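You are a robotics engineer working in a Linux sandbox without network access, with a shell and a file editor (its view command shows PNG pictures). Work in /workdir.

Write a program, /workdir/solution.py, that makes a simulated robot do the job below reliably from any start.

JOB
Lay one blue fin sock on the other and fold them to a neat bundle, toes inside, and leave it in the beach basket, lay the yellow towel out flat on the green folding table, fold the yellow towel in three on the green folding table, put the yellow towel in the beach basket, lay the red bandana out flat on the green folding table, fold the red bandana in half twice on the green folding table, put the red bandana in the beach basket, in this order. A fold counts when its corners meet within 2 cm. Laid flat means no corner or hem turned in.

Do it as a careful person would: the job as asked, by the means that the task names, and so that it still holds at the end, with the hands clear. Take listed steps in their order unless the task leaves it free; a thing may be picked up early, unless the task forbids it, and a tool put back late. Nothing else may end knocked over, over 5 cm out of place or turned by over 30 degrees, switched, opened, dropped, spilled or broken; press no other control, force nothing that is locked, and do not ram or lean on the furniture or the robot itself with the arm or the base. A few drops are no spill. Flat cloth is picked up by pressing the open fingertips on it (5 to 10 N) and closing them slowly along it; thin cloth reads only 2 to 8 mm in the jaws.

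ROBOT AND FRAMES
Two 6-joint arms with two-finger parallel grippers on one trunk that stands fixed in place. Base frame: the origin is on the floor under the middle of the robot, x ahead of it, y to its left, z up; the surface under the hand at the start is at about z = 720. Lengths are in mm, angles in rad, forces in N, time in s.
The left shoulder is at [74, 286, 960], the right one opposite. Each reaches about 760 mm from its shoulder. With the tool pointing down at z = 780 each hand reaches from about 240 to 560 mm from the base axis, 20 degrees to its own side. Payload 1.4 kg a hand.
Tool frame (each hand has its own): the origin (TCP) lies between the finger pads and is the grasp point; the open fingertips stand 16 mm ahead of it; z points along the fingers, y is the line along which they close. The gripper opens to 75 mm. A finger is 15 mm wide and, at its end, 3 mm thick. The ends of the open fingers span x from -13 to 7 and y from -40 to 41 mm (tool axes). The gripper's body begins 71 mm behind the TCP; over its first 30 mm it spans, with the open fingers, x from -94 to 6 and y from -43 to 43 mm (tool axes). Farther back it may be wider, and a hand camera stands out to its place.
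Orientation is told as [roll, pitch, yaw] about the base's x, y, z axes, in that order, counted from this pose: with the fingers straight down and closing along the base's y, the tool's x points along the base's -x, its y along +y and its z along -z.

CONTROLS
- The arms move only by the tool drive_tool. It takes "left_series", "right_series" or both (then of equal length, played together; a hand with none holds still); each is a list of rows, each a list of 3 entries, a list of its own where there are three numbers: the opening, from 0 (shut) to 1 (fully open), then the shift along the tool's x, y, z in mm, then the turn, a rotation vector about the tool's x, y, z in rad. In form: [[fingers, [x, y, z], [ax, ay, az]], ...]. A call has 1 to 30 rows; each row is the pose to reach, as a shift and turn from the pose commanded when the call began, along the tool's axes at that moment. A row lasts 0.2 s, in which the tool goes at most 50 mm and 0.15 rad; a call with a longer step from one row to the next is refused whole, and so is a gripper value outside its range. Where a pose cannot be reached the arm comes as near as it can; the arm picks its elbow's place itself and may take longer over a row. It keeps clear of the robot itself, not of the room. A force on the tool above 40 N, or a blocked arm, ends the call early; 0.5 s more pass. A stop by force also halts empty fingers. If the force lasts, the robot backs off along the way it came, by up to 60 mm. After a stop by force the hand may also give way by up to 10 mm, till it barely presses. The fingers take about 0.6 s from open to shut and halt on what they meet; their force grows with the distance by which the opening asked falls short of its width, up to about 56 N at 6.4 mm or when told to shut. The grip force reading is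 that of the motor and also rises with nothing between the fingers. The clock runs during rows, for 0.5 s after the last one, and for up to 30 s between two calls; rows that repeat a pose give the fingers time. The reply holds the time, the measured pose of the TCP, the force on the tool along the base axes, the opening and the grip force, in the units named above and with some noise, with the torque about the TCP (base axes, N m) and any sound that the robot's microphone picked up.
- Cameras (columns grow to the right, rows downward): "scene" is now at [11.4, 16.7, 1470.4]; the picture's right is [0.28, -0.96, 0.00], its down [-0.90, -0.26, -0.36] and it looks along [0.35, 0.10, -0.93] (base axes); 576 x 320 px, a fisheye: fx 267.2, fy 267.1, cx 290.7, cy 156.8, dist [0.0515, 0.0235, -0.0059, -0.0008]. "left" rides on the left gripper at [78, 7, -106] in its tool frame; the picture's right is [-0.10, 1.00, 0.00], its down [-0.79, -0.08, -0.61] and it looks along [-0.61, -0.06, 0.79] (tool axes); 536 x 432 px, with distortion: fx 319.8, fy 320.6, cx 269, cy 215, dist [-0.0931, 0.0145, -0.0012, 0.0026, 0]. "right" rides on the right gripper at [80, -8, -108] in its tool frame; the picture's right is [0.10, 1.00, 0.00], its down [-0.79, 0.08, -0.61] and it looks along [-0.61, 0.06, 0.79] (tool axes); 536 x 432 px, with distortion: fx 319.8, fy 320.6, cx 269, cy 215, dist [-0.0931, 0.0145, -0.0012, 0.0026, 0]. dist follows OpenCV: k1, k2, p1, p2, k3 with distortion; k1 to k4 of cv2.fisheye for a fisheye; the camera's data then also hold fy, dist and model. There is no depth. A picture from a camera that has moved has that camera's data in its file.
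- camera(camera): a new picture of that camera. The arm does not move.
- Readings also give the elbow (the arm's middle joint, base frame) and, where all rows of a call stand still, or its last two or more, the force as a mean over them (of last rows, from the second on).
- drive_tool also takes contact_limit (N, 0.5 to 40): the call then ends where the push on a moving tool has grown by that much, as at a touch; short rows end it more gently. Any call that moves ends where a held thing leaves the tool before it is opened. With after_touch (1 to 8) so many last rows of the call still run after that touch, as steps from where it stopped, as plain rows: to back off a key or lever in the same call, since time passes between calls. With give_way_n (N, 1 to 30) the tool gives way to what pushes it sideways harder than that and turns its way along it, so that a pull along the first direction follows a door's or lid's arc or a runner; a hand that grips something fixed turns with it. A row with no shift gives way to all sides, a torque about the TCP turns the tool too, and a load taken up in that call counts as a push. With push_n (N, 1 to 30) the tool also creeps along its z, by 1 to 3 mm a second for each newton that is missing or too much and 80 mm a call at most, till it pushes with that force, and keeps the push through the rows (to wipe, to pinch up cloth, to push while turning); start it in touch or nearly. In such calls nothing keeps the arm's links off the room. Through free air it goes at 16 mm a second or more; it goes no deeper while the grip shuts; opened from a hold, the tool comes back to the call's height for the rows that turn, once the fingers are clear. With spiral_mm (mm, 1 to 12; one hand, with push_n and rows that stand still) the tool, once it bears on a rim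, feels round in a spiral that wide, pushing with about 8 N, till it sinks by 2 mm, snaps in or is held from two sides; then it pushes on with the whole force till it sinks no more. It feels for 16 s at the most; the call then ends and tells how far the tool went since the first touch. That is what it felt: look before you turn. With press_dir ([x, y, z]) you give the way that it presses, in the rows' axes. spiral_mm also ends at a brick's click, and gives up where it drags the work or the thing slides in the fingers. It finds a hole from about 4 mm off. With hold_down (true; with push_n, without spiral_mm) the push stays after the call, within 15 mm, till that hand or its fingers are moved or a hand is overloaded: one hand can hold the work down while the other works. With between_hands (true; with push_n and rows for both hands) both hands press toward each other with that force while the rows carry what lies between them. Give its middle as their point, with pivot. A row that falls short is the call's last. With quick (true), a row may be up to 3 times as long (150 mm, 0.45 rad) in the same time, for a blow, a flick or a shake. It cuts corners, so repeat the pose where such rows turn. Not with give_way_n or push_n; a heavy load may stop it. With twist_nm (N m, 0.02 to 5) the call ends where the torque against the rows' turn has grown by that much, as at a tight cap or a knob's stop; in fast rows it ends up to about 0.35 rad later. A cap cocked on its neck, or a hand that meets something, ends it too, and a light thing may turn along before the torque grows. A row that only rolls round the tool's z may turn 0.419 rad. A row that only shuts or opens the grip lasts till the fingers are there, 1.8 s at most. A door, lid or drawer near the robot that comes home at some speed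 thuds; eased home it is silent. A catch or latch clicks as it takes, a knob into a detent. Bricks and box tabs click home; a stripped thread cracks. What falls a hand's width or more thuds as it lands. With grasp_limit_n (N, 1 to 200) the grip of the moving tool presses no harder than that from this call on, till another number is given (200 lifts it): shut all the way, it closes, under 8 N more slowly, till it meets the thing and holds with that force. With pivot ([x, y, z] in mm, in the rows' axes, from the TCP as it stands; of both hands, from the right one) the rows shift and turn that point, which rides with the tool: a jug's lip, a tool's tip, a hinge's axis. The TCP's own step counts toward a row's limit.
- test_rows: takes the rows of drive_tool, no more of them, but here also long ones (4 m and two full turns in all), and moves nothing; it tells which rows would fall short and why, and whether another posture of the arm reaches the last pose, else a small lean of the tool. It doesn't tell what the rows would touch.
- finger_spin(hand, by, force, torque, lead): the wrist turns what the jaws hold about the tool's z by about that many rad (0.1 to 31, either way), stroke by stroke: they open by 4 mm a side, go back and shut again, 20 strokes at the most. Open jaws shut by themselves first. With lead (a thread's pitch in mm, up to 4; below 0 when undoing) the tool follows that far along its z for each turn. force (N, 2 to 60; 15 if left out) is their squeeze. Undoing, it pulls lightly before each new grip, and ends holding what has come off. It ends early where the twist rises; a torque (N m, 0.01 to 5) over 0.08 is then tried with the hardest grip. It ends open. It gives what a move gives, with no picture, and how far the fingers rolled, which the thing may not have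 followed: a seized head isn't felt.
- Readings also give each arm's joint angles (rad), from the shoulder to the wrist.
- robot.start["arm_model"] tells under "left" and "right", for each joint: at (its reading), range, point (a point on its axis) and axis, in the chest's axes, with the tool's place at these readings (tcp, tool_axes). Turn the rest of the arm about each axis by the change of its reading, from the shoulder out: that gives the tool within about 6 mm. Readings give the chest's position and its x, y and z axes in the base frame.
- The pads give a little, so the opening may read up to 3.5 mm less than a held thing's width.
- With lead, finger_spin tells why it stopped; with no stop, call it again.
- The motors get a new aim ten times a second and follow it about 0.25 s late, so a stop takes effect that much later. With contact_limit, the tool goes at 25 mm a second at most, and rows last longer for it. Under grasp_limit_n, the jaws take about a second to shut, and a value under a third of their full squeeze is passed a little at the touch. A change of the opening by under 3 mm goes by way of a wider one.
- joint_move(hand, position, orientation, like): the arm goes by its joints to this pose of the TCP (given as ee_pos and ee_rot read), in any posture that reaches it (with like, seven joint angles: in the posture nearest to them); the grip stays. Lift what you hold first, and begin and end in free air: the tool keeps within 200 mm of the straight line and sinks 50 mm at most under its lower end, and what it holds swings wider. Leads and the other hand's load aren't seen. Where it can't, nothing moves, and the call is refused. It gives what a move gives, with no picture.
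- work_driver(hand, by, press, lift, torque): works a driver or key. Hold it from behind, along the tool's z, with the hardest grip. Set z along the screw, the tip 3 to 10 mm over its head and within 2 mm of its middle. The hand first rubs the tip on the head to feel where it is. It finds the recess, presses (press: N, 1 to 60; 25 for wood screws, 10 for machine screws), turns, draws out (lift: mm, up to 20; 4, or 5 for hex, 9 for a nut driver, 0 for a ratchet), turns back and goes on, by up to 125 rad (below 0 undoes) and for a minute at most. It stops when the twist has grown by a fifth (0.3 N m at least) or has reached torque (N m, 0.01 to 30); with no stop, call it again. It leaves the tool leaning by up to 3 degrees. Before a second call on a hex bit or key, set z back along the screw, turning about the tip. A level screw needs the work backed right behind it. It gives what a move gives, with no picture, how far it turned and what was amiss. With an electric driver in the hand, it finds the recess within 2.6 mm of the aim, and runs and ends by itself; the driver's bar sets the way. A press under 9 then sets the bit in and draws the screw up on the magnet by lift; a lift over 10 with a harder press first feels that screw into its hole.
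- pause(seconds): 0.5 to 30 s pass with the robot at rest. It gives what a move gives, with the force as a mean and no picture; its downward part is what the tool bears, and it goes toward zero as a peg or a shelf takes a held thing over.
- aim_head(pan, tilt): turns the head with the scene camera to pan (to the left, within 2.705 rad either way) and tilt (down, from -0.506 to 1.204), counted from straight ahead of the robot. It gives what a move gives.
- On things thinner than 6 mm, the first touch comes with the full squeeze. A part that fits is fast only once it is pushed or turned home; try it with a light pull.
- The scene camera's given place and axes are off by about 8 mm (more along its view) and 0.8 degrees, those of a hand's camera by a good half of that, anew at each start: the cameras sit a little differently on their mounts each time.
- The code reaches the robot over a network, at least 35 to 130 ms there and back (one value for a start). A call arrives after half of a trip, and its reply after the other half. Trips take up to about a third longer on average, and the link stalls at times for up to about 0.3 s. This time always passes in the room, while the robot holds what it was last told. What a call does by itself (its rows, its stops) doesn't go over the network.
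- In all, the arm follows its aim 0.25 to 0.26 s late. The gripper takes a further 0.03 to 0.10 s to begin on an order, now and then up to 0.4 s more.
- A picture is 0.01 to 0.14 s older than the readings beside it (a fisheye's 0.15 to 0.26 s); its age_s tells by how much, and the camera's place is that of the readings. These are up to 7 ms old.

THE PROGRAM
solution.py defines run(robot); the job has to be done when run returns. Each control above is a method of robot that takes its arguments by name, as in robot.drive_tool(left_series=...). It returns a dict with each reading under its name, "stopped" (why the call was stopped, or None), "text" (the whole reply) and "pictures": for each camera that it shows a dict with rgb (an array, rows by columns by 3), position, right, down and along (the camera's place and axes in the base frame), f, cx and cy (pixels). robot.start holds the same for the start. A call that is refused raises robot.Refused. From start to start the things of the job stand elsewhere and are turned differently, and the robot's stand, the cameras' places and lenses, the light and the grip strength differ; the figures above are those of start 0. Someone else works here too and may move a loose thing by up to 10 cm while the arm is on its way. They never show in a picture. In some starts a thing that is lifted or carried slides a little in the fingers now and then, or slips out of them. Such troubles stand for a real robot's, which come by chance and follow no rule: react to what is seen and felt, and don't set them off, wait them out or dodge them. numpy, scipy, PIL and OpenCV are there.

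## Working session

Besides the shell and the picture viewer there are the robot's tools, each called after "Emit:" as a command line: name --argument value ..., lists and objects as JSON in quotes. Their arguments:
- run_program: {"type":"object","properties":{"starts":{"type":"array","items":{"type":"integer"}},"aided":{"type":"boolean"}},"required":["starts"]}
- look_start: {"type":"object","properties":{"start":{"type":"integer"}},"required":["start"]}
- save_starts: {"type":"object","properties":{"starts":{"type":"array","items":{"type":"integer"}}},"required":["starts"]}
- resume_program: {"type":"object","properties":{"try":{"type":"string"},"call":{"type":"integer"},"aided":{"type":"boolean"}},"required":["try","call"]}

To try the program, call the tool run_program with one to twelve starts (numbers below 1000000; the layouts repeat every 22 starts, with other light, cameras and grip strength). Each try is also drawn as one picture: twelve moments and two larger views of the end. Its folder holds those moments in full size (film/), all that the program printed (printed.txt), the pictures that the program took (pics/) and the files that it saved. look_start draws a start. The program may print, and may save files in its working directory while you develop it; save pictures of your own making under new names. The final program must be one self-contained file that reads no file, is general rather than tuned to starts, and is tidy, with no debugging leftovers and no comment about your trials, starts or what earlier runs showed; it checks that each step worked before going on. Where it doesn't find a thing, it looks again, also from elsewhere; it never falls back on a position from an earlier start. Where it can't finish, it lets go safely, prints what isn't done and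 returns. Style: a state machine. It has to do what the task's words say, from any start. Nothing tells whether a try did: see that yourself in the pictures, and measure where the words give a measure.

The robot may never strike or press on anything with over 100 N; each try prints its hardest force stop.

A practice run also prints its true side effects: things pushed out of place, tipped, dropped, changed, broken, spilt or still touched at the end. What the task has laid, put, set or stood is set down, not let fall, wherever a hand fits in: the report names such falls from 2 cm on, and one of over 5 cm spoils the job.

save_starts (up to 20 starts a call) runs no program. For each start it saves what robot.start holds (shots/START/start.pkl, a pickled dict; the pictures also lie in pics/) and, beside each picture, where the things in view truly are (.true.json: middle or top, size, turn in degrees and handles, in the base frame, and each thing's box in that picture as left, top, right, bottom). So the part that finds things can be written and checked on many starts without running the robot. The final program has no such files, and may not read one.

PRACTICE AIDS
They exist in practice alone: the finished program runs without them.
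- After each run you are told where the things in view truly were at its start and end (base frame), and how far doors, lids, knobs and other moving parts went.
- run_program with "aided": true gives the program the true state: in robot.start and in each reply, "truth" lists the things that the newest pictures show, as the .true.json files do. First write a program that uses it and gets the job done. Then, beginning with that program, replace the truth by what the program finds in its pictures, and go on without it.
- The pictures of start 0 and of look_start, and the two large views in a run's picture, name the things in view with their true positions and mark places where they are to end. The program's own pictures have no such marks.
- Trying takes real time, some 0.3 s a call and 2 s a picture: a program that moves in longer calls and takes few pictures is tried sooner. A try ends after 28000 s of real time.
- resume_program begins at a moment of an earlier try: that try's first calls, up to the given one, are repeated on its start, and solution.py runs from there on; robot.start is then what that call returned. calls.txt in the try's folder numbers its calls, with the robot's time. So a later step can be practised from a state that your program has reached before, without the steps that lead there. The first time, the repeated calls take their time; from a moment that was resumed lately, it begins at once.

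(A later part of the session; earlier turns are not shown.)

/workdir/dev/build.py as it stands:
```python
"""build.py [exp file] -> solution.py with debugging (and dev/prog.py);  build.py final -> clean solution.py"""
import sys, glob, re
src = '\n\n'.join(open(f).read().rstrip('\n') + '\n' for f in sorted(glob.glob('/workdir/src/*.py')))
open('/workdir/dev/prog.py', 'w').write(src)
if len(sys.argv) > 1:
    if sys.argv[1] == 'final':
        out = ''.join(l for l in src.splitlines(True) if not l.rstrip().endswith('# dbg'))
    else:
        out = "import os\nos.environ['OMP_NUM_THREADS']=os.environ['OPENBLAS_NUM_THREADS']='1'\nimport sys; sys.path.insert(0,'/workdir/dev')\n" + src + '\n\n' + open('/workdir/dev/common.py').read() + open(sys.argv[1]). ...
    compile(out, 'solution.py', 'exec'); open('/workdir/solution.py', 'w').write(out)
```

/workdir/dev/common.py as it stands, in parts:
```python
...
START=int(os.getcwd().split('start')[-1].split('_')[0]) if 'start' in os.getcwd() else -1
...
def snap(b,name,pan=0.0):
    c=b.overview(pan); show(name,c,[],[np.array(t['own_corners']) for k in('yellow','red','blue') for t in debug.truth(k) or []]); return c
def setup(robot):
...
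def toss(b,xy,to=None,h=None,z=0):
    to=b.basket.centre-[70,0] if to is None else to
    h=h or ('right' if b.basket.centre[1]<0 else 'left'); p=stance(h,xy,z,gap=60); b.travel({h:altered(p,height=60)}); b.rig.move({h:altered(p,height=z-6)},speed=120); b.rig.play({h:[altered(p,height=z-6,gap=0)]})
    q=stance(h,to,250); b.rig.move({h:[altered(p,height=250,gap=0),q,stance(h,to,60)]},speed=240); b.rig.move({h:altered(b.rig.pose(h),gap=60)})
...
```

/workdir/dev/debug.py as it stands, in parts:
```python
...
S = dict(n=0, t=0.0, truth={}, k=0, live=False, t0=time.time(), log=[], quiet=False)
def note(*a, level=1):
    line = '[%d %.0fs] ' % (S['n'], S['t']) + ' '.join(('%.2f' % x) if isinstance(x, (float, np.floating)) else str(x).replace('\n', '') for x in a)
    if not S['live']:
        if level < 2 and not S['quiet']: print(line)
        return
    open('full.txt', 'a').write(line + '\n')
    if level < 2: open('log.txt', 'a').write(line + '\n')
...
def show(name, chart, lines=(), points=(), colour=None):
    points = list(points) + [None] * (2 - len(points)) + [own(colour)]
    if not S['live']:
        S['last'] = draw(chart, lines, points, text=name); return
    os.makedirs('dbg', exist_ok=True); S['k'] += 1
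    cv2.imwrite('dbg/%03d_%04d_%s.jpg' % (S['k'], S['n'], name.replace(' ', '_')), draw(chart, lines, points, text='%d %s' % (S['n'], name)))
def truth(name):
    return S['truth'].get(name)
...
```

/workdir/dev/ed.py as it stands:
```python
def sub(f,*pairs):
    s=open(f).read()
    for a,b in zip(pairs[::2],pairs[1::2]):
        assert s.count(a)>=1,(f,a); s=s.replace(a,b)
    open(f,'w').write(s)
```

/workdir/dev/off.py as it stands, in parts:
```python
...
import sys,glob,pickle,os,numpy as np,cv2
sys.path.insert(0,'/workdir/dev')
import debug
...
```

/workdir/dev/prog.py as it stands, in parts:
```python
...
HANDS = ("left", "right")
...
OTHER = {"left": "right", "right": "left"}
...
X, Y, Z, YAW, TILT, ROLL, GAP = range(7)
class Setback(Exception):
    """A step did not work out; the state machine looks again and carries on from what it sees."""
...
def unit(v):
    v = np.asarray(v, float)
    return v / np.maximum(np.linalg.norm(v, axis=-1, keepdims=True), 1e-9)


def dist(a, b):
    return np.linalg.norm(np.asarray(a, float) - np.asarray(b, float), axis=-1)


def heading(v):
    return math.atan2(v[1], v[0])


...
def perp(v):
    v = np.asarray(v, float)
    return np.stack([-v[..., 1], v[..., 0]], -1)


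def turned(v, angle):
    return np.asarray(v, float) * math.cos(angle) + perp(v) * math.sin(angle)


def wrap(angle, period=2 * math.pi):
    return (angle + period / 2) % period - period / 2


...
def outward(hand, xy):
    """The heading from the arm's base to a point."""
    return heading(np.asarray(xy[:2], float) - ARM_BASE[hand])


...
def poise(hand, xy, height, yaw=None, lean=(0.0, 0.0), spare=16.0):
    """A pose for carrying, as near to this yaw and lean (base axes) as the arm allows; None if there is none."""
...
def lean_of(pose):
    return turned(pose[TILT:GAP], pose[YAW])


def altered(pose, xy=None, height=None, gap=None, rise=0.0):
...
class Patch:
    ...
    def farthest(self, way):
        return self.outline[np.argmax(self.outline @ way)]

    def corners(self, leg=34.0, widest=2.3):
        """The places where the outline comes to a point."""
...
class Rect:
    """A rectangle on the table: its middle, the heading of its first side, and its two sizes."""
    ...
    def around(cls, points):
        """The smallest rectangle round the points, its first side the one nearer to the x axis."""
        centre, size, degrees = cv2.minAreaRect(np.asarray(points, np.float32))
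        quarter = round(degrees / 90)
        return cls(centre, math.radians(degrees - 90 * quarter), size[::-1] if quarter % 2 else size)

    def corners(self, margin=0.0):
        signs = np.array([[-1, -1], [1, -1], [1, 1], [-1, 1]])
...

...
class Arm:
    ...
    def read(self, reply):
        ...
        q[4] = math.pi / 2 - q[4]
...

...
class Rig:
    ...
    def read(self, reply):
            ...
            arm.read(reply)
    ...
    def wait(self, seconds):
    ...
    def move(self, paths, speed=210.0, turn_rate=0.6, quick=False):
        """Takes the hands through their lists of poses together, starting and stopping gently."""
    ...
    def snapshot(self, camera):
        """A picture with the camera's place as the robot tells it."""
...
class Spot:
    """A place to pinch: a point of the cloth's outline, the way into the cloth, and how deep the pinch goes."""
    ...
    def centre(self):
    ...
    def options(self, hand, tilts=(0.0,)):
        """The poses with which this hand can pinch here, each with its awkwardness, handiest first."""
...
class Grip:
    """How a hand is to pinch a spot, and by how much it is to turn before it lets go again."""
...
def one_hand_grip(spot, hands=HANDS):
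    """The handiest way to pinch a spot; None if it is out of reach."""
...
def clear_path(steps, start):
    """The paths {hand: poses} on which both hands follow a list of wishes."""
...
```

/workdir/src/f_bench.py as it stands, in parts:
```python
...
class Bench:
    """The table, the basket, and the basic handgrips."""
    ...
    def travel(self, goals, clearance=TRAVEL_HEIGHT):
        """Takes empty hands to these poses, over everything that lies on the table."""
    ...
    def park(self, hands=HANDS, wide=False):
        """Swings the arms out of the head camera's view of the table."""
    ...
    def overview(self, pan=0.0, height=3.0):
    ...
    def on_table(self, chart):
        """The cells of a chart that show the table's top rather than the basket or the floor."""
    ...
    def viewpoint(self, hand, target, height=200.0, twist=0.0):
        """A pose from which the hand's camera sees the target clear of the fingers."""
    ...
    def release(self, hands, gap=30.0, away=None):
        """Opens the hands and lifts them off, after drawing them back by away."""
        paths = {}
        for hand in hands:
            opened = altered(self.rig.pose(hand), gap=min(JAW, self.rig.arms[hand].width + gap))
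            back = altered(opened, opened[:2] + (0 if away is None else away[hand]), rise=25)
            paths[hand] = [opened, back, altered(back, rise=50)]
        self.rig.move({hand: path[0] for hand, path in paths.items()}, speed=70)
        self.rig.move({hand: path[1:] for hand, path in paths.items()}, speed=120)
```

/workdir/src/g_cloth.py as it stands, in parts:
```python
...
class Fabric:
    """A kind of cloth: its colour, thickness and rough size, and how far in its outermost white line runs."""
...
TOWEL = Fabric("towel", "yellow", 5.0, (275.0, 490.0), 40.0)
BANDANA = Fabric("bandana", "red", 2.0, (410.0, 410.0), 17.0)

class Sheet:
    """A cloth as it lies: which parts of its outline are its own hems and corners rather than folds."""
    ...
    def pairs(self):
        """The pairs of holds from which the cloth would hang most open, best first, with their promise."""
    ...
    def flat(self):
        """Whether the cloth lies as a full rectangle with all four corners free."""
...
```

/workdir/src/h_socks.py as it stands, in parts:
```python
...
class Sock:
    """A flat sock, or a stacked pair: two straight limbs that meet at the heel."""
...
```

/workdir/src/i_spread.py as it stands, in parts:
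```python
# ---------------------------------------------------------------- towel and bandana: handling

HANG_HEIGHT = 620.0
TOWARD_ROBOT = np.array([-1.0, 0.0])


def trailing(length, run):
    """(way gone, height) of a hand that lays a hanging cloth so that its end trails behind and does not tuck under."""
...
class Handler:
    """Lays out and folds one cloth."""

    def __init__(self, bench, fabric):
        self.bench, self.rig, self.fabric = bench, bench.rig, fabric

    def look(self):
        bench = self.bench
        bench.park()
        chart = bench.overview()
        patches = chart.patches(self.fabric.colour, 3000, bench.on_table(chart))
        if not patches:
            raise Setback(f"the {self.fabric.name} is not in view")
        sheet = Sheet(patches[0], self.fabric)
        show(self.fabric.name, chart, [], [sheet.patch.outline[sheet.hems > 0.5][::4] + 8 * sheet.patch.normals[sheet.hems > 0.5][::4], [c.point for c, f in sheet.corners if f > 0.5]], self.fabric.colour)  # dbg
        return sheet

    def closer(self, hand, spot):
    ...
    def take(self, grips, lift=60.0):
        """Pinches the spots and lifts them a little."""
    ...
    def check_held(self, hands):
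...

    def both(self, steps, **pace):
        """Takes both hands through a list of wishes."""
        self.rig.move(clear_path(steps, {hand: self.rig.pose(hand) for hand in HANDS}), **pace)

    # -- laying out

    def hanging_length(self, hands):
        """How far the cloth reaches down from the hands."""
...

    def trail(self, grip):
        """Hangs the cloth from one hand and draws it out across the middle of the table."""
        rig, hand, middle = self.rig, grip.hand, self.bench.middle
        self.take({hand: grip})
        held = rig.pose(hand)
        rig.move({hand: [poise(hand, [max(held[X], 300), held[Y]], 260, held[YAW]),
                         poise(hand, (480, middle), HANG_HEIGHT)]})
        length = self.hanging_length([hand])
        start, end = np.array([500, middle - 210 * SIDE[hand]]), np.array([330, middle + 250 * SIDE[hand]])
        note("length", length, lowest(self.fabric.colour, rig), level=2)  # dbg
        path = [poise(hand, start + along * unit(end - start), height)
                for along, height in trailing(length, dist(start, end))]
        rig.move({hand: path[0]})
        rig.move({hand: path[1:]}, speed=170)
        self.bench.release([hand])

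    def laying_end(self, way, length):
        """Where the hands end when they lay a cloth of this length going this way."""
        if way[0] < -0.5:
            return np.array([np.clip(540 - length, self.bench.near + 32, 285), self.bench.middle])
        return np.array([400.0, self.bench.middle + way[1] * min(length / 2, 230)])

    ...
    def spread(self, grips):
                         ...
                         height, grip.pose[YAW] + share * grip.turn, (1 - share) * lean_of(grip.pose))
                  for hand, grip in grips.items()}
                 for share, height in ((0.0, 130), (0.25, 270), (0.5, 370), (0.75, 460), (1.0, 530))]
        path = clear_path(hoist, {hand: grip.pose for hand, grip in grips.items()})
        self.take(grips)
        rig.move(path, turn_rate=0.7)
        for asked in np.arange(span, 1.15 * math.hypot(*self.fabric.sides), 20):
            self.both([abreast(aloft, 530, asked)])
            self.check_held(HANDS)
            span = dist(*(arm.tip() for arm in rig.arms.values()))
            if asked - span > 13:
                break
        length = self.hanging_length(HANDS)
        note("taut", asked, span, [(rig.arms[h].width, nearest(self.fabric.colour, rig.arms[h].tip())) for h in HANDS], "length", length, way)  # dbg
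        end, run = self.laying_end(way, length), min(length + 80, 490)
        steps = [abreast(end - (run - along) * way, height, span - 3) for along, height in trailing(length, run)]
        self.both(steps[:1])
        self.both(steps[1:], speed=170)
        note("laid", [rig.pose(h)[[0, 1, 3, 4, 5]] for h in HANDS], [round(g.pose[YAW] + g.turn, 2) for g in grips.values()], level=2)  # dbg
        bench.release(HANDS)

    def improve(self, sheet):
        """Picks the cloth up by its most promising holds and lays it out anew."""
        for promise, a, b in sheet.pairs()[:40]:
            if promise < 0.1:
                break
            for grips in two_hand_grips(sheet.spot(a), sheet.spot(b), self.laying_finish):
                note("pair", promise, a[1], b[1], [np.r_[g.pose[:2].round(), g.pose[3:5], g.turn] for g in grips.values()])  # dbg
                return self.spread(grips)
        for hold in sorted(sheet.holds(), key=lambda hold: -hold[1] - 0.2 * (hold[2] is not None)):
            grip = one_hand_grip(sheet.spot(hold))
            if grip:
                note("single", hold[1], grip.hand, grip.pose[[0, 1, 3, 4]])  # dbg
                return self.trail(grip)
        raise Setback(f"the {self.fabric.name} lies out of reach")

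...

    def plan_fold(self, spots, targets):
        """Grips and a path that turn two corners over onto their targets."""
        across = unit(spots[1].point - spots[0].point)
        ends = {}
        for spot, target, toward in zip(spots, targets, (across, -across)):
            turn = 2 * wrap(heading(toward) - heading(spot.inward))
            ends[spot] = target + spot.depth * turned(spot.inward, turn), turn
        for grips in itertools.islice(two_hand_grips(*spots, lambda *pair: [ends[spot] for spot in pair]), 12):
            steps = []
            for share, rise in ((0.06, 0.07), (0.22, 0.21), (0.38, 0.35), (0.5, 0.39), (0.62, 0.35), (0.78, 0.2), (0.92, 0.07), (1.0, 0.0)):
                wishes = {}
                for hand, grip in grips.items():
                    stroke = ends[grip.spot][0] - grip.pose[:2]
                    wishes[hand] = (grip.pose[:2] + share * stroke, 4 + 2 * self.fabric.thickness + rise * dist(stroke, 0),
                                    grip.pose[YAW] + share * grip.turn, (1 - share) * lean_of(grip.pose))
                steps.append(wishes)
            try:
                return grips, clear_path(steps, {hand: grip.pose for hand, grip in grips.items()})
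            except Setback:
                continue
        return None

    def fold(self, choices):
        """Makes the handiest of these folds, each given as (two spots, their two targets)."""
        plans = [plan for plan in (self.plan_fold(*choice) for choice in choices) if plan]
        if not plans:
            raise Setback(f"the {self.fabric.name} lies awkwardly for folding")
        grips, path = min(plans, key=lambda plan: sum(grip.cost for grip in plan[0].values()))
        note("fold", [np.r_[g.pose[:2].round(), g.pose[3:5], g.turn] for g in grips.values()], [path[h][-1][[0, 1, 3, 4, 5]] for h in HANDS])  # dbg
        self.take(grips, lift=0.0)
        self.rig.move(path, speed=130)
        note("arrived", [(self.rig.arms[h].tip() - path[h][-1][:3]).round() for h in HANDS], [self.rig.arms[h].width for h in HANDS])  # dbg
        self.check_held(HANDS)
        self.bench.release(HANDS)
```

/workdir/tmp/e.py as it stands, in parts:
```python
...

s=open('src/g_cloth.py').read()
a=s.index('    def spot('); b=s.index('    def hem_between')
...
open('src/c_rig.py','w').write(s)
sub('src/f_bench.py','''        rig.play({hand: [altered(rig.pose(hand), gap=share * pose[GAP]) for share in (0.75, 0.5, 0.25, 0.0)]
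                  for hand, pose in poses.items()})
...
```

```bash
cd /workdir && cat dev/ed.py && python3 - <<'E'
import sys; sys.path.insert(0,'dev')
from ed import sub
f='src/i_spread.py'
sub(f,'''# ---------------------------------------------------------------- towel and bandana: handling
''','''# ---------------------------------------------------------------- handling cloth
''','''    """Lays out and folds one cloth."""
''','''    """Finds, takes and carries one kind of cloth."""
''','''    def look(self):
        bench = self.bench
        bench.park()
        chart = bench.overview()
        patches = chart.patches(self.fabric.colour, 3000, bench.on_table(chart))
        if not patches:
            raise Setback(f"the {self.fabric.name} is not in view")
        sheet = Sheet(patches[0], self.fabric)
        show(self.fabric.name, chart, [], [sheet.patch.outline[sheet.hems > 0.5][::4] + 8 * sheet.patch.normals[sheet.hems > 0.5][::4], [c.point for c, f in sheet.corners if f > 0.5]], self.fabric.colour)  # dbg
        return sheet
''','''    def find(self):
        """The patches of this cloth on the table, largest first, from a view that shows them whole if any does."""
        bench, views = self.bench, []
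        for wide, pan in ((False, 0.0), (True, 0.0), (True, 0.5), (True, -0.5)):
            bench.park(wide=wide)
            chart = bench.overview(pan)
            patches = chart.patches(self.fabric.colour, 3000, bench.on_table(chart))
            views.append((min((patch.real.mean() for patch in patches), default=-1.0), patches))
            if views[-1][0] > 0.97:
                break
        patches = max(views, key=lambda view: view[0])[1]
        if not patches:
            raise Setback(f"the {self.fabric.name} is not in view")
        return patches
''','''    def both(self, steps, **pace):
        """Takes both hands through a list of wishes."""
        self.rig.move(clear_path(steps, {hand: self.rig.pose(hand) for hand in HANDS}), **pace)

    # -- laying out

''','','''    def trail(self, grip):
''','''    def stow(self, grip, centre, way, length):
        """Carries a folded thing by one edge and lays it on the basket's floor, that edge pointing this way."""
        rig, hand = self.rig, grip.hand
        self.take({hand: grip}, lift=0.0)
        held, height = grip.pose, length + Bench.RIM_HEIGHT
        end = centre + (length / 2 - 15) * way
        yaw = outward(hand, end) + wrap(held[YAW] + heading(-way) - heading(grip.spot.inward) - outward(hand, end))
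        run = length + 10
        path = [poise(hand, end - (run - along) * way, level + 6, yaw) for along, level in trailing(length - 20, run)]
        rig.move({hand: [poise(hand, held[:2] + share * length / 3 * grip.spot.inward, share * height, held[YAW])
                         for share in (0.3, 1.0)]}, speed=120)
        self.check_held([hand])
        rig.snapshot(hand); rig.snapshot(OTHER[hand])  # dbg
        rig.move({hand: poise(hand, path[0][:2], height, yaw)})
        self.check_held([hand])
        rig.move({hand: path}, speed=110)
        self.bench.release([hand])


class SheetHandler(Handler):
    """Lays out and folds the towel or the bandana."""

    def __init__(self, bench, fabric):
        super().__init__(bench, fabric)
        self.last_holds = []
        self.chance = np.random.default_rng(0)

    def look(self):
        sheet = Sheet(self.find()[0], self.fabric)
        show(self.fabric.name, sheet.patch.chart, [], [sheet.patch.outline[sheet.hems > 0.5][::4] + 8 * sheet.patch.normals[sheet.hems > 0.5][::4], [c.point for c, f in sheet.corners if f > 0.5]], self.fabric.colour)  # dbg
        return sheet

    def both(self, steps, **pace):
        """Takes both hands through a list of wishes."""
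        self.rig.move(clear_path(steps, {hand: self.rig.pose(hand) for hand in HANDS}), **pace)

    def trail(self, grip):
''','''        self.bench.release([hand])

    def laying_end''','''        self.last_holds = [end]
        self.bench.release([hand])

    def laying_end''','''np.clip(540 - length, self.bench.near + 32, 285)''','''np.clip(680 - length, self.bench.near + 32, 275)''',
'''        bench.release(HANDS)

    def improve''','''        self.last_holds = [rig.pose(hand)[:2] for hand in HANDS]
        bench.release(HANDS)

    def fresh(self, sheet, hold):
        """Whether this is another place of the cloth than those let go last."""
        return all(dist(sheet.patch.outline[hold[0]], xy) > 55 for xy in self.last_holds)

    def improve''','''        for promise, a, b in sheet.pairs()[:40]:
            if promise < 0.1:
''','''        pairs = [(promise * self.chance.uniform(0.85, 1.15) * (1.0 if self.fresh(sheet, a) or self.fresh(sheet, b) else 0.2), a, b)
                 for promise, a, b in sheet.pairs()]
        for promise, a, b in sorted(pairs, key=lambda pair: -pair[0])[:40]:
            if promise < 0.1:
''','''key=lambda hold: -hold[1] - 0.2 * (hold[2] is not None)):''','''key=lambda hold: -(hold[1] + 0.2 * (hold[2] is not None)) * (0.3 + self.fresh(sheet, hold))):''',
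'''    def plan_fold(self, spots, targets):''','''    def plan_fold(self, spots, targets, twist=-1):''',
'''            ends[spot] = target + spot.depth * turned(spot.inward, turn), turn
''','''            ends[spot] = target + spot.depth * turned(spot.inward, turn), twist * turn
            spot.outward = -turned(spot.inward, turn)
''','''    def fold(self, choices):''','''    def fold(self, choices, brush=35.0):''','''        self.check_held(HANDS)
        self.bench.release(HANDS)''','''        self.check_held(HANDS)
        self.rig.snapshot("left")  # dbg
        self.bench.release(HANDS, away={hand: brush * grip.spot.outward for hand, grip in grips.items()})
        self.rig.snapshot("left")  # dbg''')
sub('src/f_bench.py','''away[hand]), rise=25)
            paths[hand] = [opened, back, altered(back, rise=50)]''','''away[hand]), rise=3)
            paths[hand] = [opened, back, altered(back, rise=70)]''')
sub('src/g_cloth.py','''BANDANA = Fabric''','''SOCKS = Fabric("sock", "blue", 5.0, (85.0, 390.0), 0.0)
BANDANA = Fabric''')
E
cat >> src/h_socks.py <<'E'
        self.heel_side = math.copysign(1.0, perp(self.leg) @ self.foot)

    def point(self, run):
        """The point of the middle line so far from the toe."""
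        marks = [0.0, dist(self.toe, self.ankle), self.length]
        return np.array([np.interp(run, marks, c) for c in np.transpose([self.toe, self.ankle, self.cuff])])

    def cuff_spot(self):
        return Spot(self.cuff, -self.leg, 26.0, 40.0, slack=0.6)

    def toe_spot(self):
        return Spot(self.toe, -self.foot, 30.0, 44.0, slack=0.6)
E
cat > src/j_socks.py <<'E'
class SockHandler(Handler):
    """Pairs and folds the socks."""

    def __init__(self, bench):
        super().__init__(bench, SOCKS)

    def look(self):
        socks = [Sock(patch) for patch in self.find()]
        show("socks", socks[0].patch.chart, [], [[s.toe for s in socks], [p for s in socks for p in (s.cuff, s.ankle)]], "blue")  # dbg
        note("SOCKS", [(round(s.patch.area), round(s.length), s.heel_side) for s in socks])  # dbg
        return socks

    def plan_laying(self, sock, end, way, heel_side):
        """The handiest grip on the cuff, with a path that lays the sock toe first, going this way, the grip at end."""
        spot, plans = sock.cuff_spot(), []
        hang = unit(spot.centre() - sock.patch.centre)
        length = (spot.centre() - sock.patch.farthest(-hang)) @ hang
        turn = wrap(heading(way) - heading(hang) + math.pi * (heel_side != sock.heel_side))
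        for hand in HANDS:
            for cost, pose in spot.options(hand):
                path = [poise(hand, pose[:2] - back * length * hang, up * length, pose[YAW])
                        for back, up in ((0.03, 0.2), (0.35, 0.7), (0.6, 1.1))]
                path += [poise(hand, end - (length + 35 - along) * way, height + 5, pose[YAW] + turn)
                         for along, height in trailing(length, length + 35)]
                if all(step is not None for step in path):
                    strain = max(abs(step[YAW] - pose[YAW] - turn) + abs(step[TILT]) for step in path[3:])
                    plans.append((Grip(hand, spot, pose, cost + strain), path))
        return min(plans, key=lambda plan: plan[0].cost, default=None)

    def lay(self, plans):
        if not any(plans):
            raise Setback("the socks lie out of reach")
        grip, path = min(filter(None, plans), key=lambda plan: plan[0].cost)
        note("lay", grip.hand, grip.cost, grip.pose[[0, 1, 3, 4]], path[3][:6], path[-1][:6])  # dbg
        self.take({grip.hand: grip}, lift=0.0)
        self.rig.move({grip.hand: path[:4]}, speed=170)
        self.rig.wait(1.0)
        self.check_held([grip.hand])
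        self.rig.snapshot("scene")  # dbg
        self.rig.move({grip.hand: path[4:]}, speed=130)
        self.bench.release([grip.hand], gap=40)

    def stack(self, socks):
        """Lays one sock on the other, cuff on cuff."""
        plans = []
        for upper, lower in itertools.permutations(socks, 2):
            end = lower.cuff_spot().centre()
            plans.append(self.plan_laying(upper, end, unit(end - lower.patch.centre), lower.heel_side))
        self.lay(plans)

    def turn_over(self, spot, target, level):
        """Folds the end at this spot over, so that its tip comes to lie at the target, on cloth this high."""
        way = unit(target - spot.point)
        turn = 2 * wrap(heading(way) - heading(spot.inward))
        onward = turned(spot.inward, turn)
        grip = one_hand_grip(spot)
        if grip is None:
            raise Setback("the socks lie out of reach")
        hand, pose = grip.hand, grip.pose
        stroke = target - spot.depth * onward - pose[:2]
        self.take({hand: grip}, lift=0.0)
        self.rig.move({hand: [poise(hand, pose[:2] + share * stroke, 8 + share * level + rise * dist(stroke, 0),
                                    pose[YAW] + share * turn, (1 - share) * lean_of(pose))
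                              for share, rise in FOLD_ARC]}, speed=110)
        self.check_held([hand])
        self.rig.snapshot(hand)  # dbg
        self.bench.release([hand], away={hand: 35 * onward})
        self.rig.snapshot(hand)  # dbg
E
python3 - <<'E'
import sys; sys.path.insert(0,'/workdir/dev')
from ed import sub
sub('/workdir/src/i_spread.py','''((0.06, 0.07), (0.22, 0.21), (0.38, 0.35), (0.5, 0.39), (0.62, 0.35), (0.78, 0.2), (0.92, 0.07), (1.0, 0.0)):''','FOLD_ARC:','''HANG_HEIGHT = 620.0
''','''HANG_HEIGHT = 620.0
FOLD_ARC = ((0.06, 0.07), (0.22, 0.21), (0.38, 0.35), (0.5, 0.39), (0.62, 0.35), (0.78, 0.2), (0.92, 0.07), (1.0, 0.0))
''')
E
cat > dev/exp3.py <<'E'
def letgo(b):
    rig=b.rig
    hs=[h for h in HANDS if rig.pose(h)[GAP]<1]
    if hs:
        if max(rig.pose(h)[2] for h in hs)>760: rig.move({h:poise(h,[np.clip(rig.pose(h)[0]-0.4*(rig.pose(h)[2]-720),260,520),rig.pose(h)[1]],25,rig.pose(h)[3]) for h in hs})
        b.release(hs)
def quad(s):
    return np.array([min((c.point for c,f in s.corners),key=lambda c:dist(c,p)) for p in Rect.around(s.patch.outline).corners()])
def choice(P,i,j,share,twist=-1,gap=40.):
    o={0:1,1:0,2:3,3:2} if {i,j} in({0,3},{1,2}) else {0:3,3:0,1:2,2:1}
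    return [Spot(P[k],unit(P[k-1]-P[k])+unit(P[(k+1)%4]-P[k]),24,gap,0.55,True) for k in(i,j)],[P[k]+share*(P[o[k]]-P[k]) for k in (i,j)],twist
def report(sp,tag):
    fab=sp.fabric; s=sp.look(); C=corners(fab.colour); R=Rect.around(s.patch.outline)
    note(tag,'open',debug.truth(fab.colour)[0]['lies_open'],'flat',s.flat(),[round(f,2) for c,f in s.corners],dist(C,np.roll(C,1,0)).round(),R.size.round(),s.patch.area/R.size.prod(),*([C] if s.flat() or 'FOLD' in tag else []))
    return s
def photo(b,xy):
    h='left' if xy[1]>0 else 'right'; b.park([OTHER[h]]); b.travel({h:b.viewpoint(h,np.array(xy[:2]),150)}); b.rig.snapshot(h)
def socks(b):
    H=SockHandler(b); T=lambda tag: note(tag,[np.array(t['own_corners']).astype(int).tolist() for t in debug.truth('blue')],[t['top_z'] for t in debug.truth('blue')])
    H.stack(H.look()); s=H.look()[0]; T('STACK'); photo(b,s.ankle)
    if START in(0,3,5,7):
        way=np.array([math.copysign(1,s.leg[0]),0.]); y=s.patch.centre[1]
        H.lay([H.plan_laying(s,np.array([520. if way[0]>0 else 240,y]),turned(way,a),s.heel_side) for a in(0,)]); s=H.look()[0]; T('RELAID'); photo(b,s.ankle)
    cuff=s.cuff_spot(); tgt=s.point(0.6*s.length); H.turn_over(s.toe_spot(),tgt,14); p=H.find()[0]; T('TOE'); photo(b,s.ankle)
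    axis=unit(s.point(0.3*s.length)-tgt); e=tgt+axis*((p.outline-tgt)@axis)[abs((p.outline-tgt)@perp(axis))<15].max()
    show('toe',p.chart,[],[e,tgt],'blue'); H.turn_over(cuff,e,28); p=H.find()[0]; T('CUFF'); photo(b,p.centre)
    run=((p.outline-tgt)@axis)[abs((p.outline-tgt)@perp(axis))<15]; e=tgt+axis*run.max(); L=np.ptp(run); show('cuff',p.chart,[],[e,tgt],'blue')
    v={0:0,3:1,5:2,7:0,1:1}[START]; h='right' if b.basket.centre[1]<0 else 'left'
    spot=[Spot(e,-axis,22,72,0.6),Spot(e-axis*L/2-perp(axis)*42,perp(axis),42,75,0.6),Spot(e,-axis,L/2,75,0.6)][v]
    g=one_hand_grip(spot,[h]); c=np.array([max(b.basket.centre[0]-110,330),b.basket.centre[1]])
    note('variant',v,L); H.stow(g,c,-turned(spot.inward,0.5*(outward(h,c)-outward(h,e))),L if v==0 else 50); T('STOWED'); photo(b,c); T('STOWED')
def experiment(robot):
    b=setup(robot); rig=b.rig; snap(b,'s')
    if START in(0,1,3,5,7): return socks(b)
    fab=TOWEL if START in(11,10,12,18) else BANDANA
    for t in debug.truth('blue'): toss(b,np.array(t['centre'][:2])-[0,15])
    if fab is BANDANA: toss(b,np.array(debug.truth('yellow')[0]['centre'][:2]),np.array([280,b.table.corners()[2][1]-90]),'left',10)
    else: toss(b,0.5*(np.array(debug.truth('red')[0]['centre'][:2])+corners('red')[1,:2])-[20,0],np.array([620,b.table.corners()[2][1]-110]),'left',5)
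    sp=SheetHandler(b,fab); variants=[(-1,35),(1,0),(0,35),(-1,0),(1,35)]; k=START%5; done=0
    for it in range(14):
        try:
            s=report(sp,'LOOK')
            if debug.S['t']>520: break
            if not s.flat(): sp.improve(s); continue
            Q=quad(s)
            if done<2 and debug.S['t']<400:
                C=corners(fab.colour); ids=[dist(C[:,:2],Q[i]).argmin() for i in(1,2)]; done+=1
                for back in(0,1):
                    tw,br=variants[k%5]; k+=1
                    if not back: c=choice(Q,1,2,1+45/dist(Q[0],Q[1]),tw)
                    else: c=choice(np.array([C[ids[0],:2],Q[1],Q[2],C[ids[1],:2]]),0,3,1,tw)
                    sp.fold([c],br); sp.look(); C=corners(fab.colour)
                    note('VARIANT',fab.name,back,tw,br,[np.r_[(C[i,:2]-t)@p.outward,(C[i,:2]-t)@perp(p.outward),C[i,2]-720].round() for i,p,t in zip(ids,*c[:2])])
                continue
            if fab is TOWEL:
                sp.fold([choice(Q,2,3,2/3-0.02)]); Q=quad(report(sp,'FOLD1')); sp.fold([choice(Q,0,1,0.99)]); s=report(sp,'FOLD2')
            else:
                sp.fold([choice(Q,1,2,1)]); Q=quad(report(sp,'FOLD1')); sp.fold([choice(Q,i,j,1,tw,44) for i,j in((0,1),(2,3)) for tw in(-1,1)]); s=report(sp,'FOLD2')
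            photo(b,s.patch.centre); b.park(); rig.wait(0.5); break
        except Setback as e:
            note('SETBACK',e); letgo(b)
E
cat > tmp/t3.py <<'E'
import sys; sys.path.insert(0,'/workdir/dev')
from off import *
exec(open('dev/exp3.py').read())
H=SheetHandler(Bench(None),BANDANA)
R=lambda x0,x1,y0,y1: np.array([[x0,y0],[x1,y0],[x1,y1],[x0,y1]],float)
for q,i,j,sh in ((R(258,665,-205,205),1,2,1),(R(258,665,-205,205),1,2,1.11),(R(213,665,-205,205),0,3,1),(R(258,463,-205,205),2,3,1),(R(258,537,-245,245),2,3,.66),(R(258,537,-245,82),0,1,1),(R(258,537,-245,245),1,2,1.16)):
  for tw in(-1,0,1):
    p=H.plan_fold(*choice(q,i,j,sh,tw)); print(tw,p and [np.r_[g.pose[[0,1,3,4]],g.pose[3]+g.turn,p[1][h][-1][3:6]].round(1).tolist() for h,g in p[0].items()])
E
python3 dev/build.py dev/exp3.py && python3 tmp/t3.py
```

```text
def sub(f,*pairs):
    s=open(f).read()
    for a,b in zip(pairs[::2],pairs[1::2]):
        assert s.count(a)>=1,(f,a); s=s.replace(a,b)
    open(f,'w').write(s)
-1 [[648.0, 188.0, -0.8, 0.6, -2.4, -2.3, 0.0, -0.1], [648.0, -188.0, 0.8, 0.6, 2.4, 2.3, 0.0, 0.1]]
0 [[648.0, 188.0, -0.8, 0.6, -0.8, -0.8, 0.0, 0.0], [648.0, -188.0, 0.8, 0.6, 0.8, 0.8, 0.0, 0.0]]
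1 [[648.0, 188.0, -0.8, 0.6, 0.8, 0.8, 0.0, -0.0], [648.0, -188.0, 0.8, 0.6, -0.8, -0.8, 0.0, 0.0]]
-1 [[648.0, 188.0, -0.8, 0.6, -2.4, -2.1, 0.2, -0.4], [648.0, -188.0, 0.8, 0.6, 2.4, 2.1, 0.2, 0.4]]
0 [[648.0, 188.0, -0.8, 0.6, -0.8, -0.8, -0.2, -0.0], [648.0, -188.0, 0.8, 0.6, 0.8, 0.8, -0.2, 0.0]]
1 [[648.0, 188.0, -0.8, 0.6, 0.8, 0.8, -0.0, 0.2], [648.0, -188.0, 0.8, 0.6, -0.8, -0.8, -0.0, -0.2]]
-1 [[230.0, 188.0, 0.5, -0.3, 2.1, 1.7, -0.1, -0.3], [230.0, -188.0, -0.5, -0.3, -2.1, -1.7, -0.1, 0.3]]
0 [[230.0, 188.0, 0.8, -0.2, 0.8, 0.8, 0.3, -0.4], [230.0, -188.0, -0.8, -0.2, -0.8, -0.8, 0.3, 0.4]]
1 [[230.0, 188.0, 0.8, -0.2, -0.8, -0.8, 0.4, 0.3], [230.0, -188.0, -0.8, -0.2, 0.8, 0.8, 0.4, -0.3]]
-1 [[446.0, 188.0, -0.8, 0.0, 0.8, -0.4, 0.4, -0.7], [275.0, 188.0, 1.0, 0.4, -0.5, -0.5, 0.1, -0.0]]
0 [[446.0, 188.0, -0.8, 0.0, -0.8, -0.8, 0.6, -0.1], [275.0, 188.0, 1.0, 0.4, 1.0, 1.0, 0.1, -0.2]]
1 [[446.0, 188.0, -1.0, 0.0, -2.6, -2.0, 0.4, 0.3], [275.0, 188.0, 0.8, 0.3, 2.4, 2.1, 0.0, -0.0]]
-1 [[520.0, 228.0, -0.8, 0.4, 0.8, 0.8, 0.0, -0.3], [275.0, 228.0, 1.0, 0.4, -0.5, -0.2, 0.0, 0.0]]
0 [[520.0, 228.0, -0.8, 0.4, -0.8, -0.8, 0.5, 0.1], [275.0, 228.0, 1.0, 0.4, 1.0, 1.0, 0.0, 0.0]]
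1 [[520.0, 228.0, -0.8, 0.4, -2.4, -2.4, 0.3, 0.3], [275.0, 228.0, 1.0, 0.4, 2.6, 2.3, -0.0, 0.2]]
-1 [[275.0, -228.0, -1.0, 0.4, 0.5, 0.2, 0.0, 0.0], [520.0, -228.0, 0.8, 0.4, -0.8, -0.8, 0.0, 0.3]]
0 [[275.0, -228.0, -1.0, 0.4, -1.0, -1.0, 0.0, 0.0], [520.0, -228.0, 0.8, 0.4, 0.8, 0.8, 0.5, -0.1]]
1 [[275.0, -228.0, -1.0, 0.4, -2.6, -2.3, -0.0, -0.2], [520.0, -228.0, 0.8, 0.4, 2.4, 2.4, 0.3, -0.3]]
-1 [[520.0, 228.0, -0.8, 0.0, -2.4, -2.2, 0.1, -0.5], [520.0, -228.0, 0.8, 0.0, 2.4, 2.2, 0.1, 0.5]]
0 [[520.0, 228.0, -0.8, 0.0, -0.8, -0.8, -0.1, -0.1], [520.0, -228.0, 0.8, 0.0, 0.8, 0.8, -0.1, 0.1]]
1 [[520.0, 228.0, -0.8, 0.0, 0.8, 0.8, -0.1, 0.1], [520.0, -228.0, 0.8, 0.0, -0.8, -0.8, -0.1, -0.1]]
```

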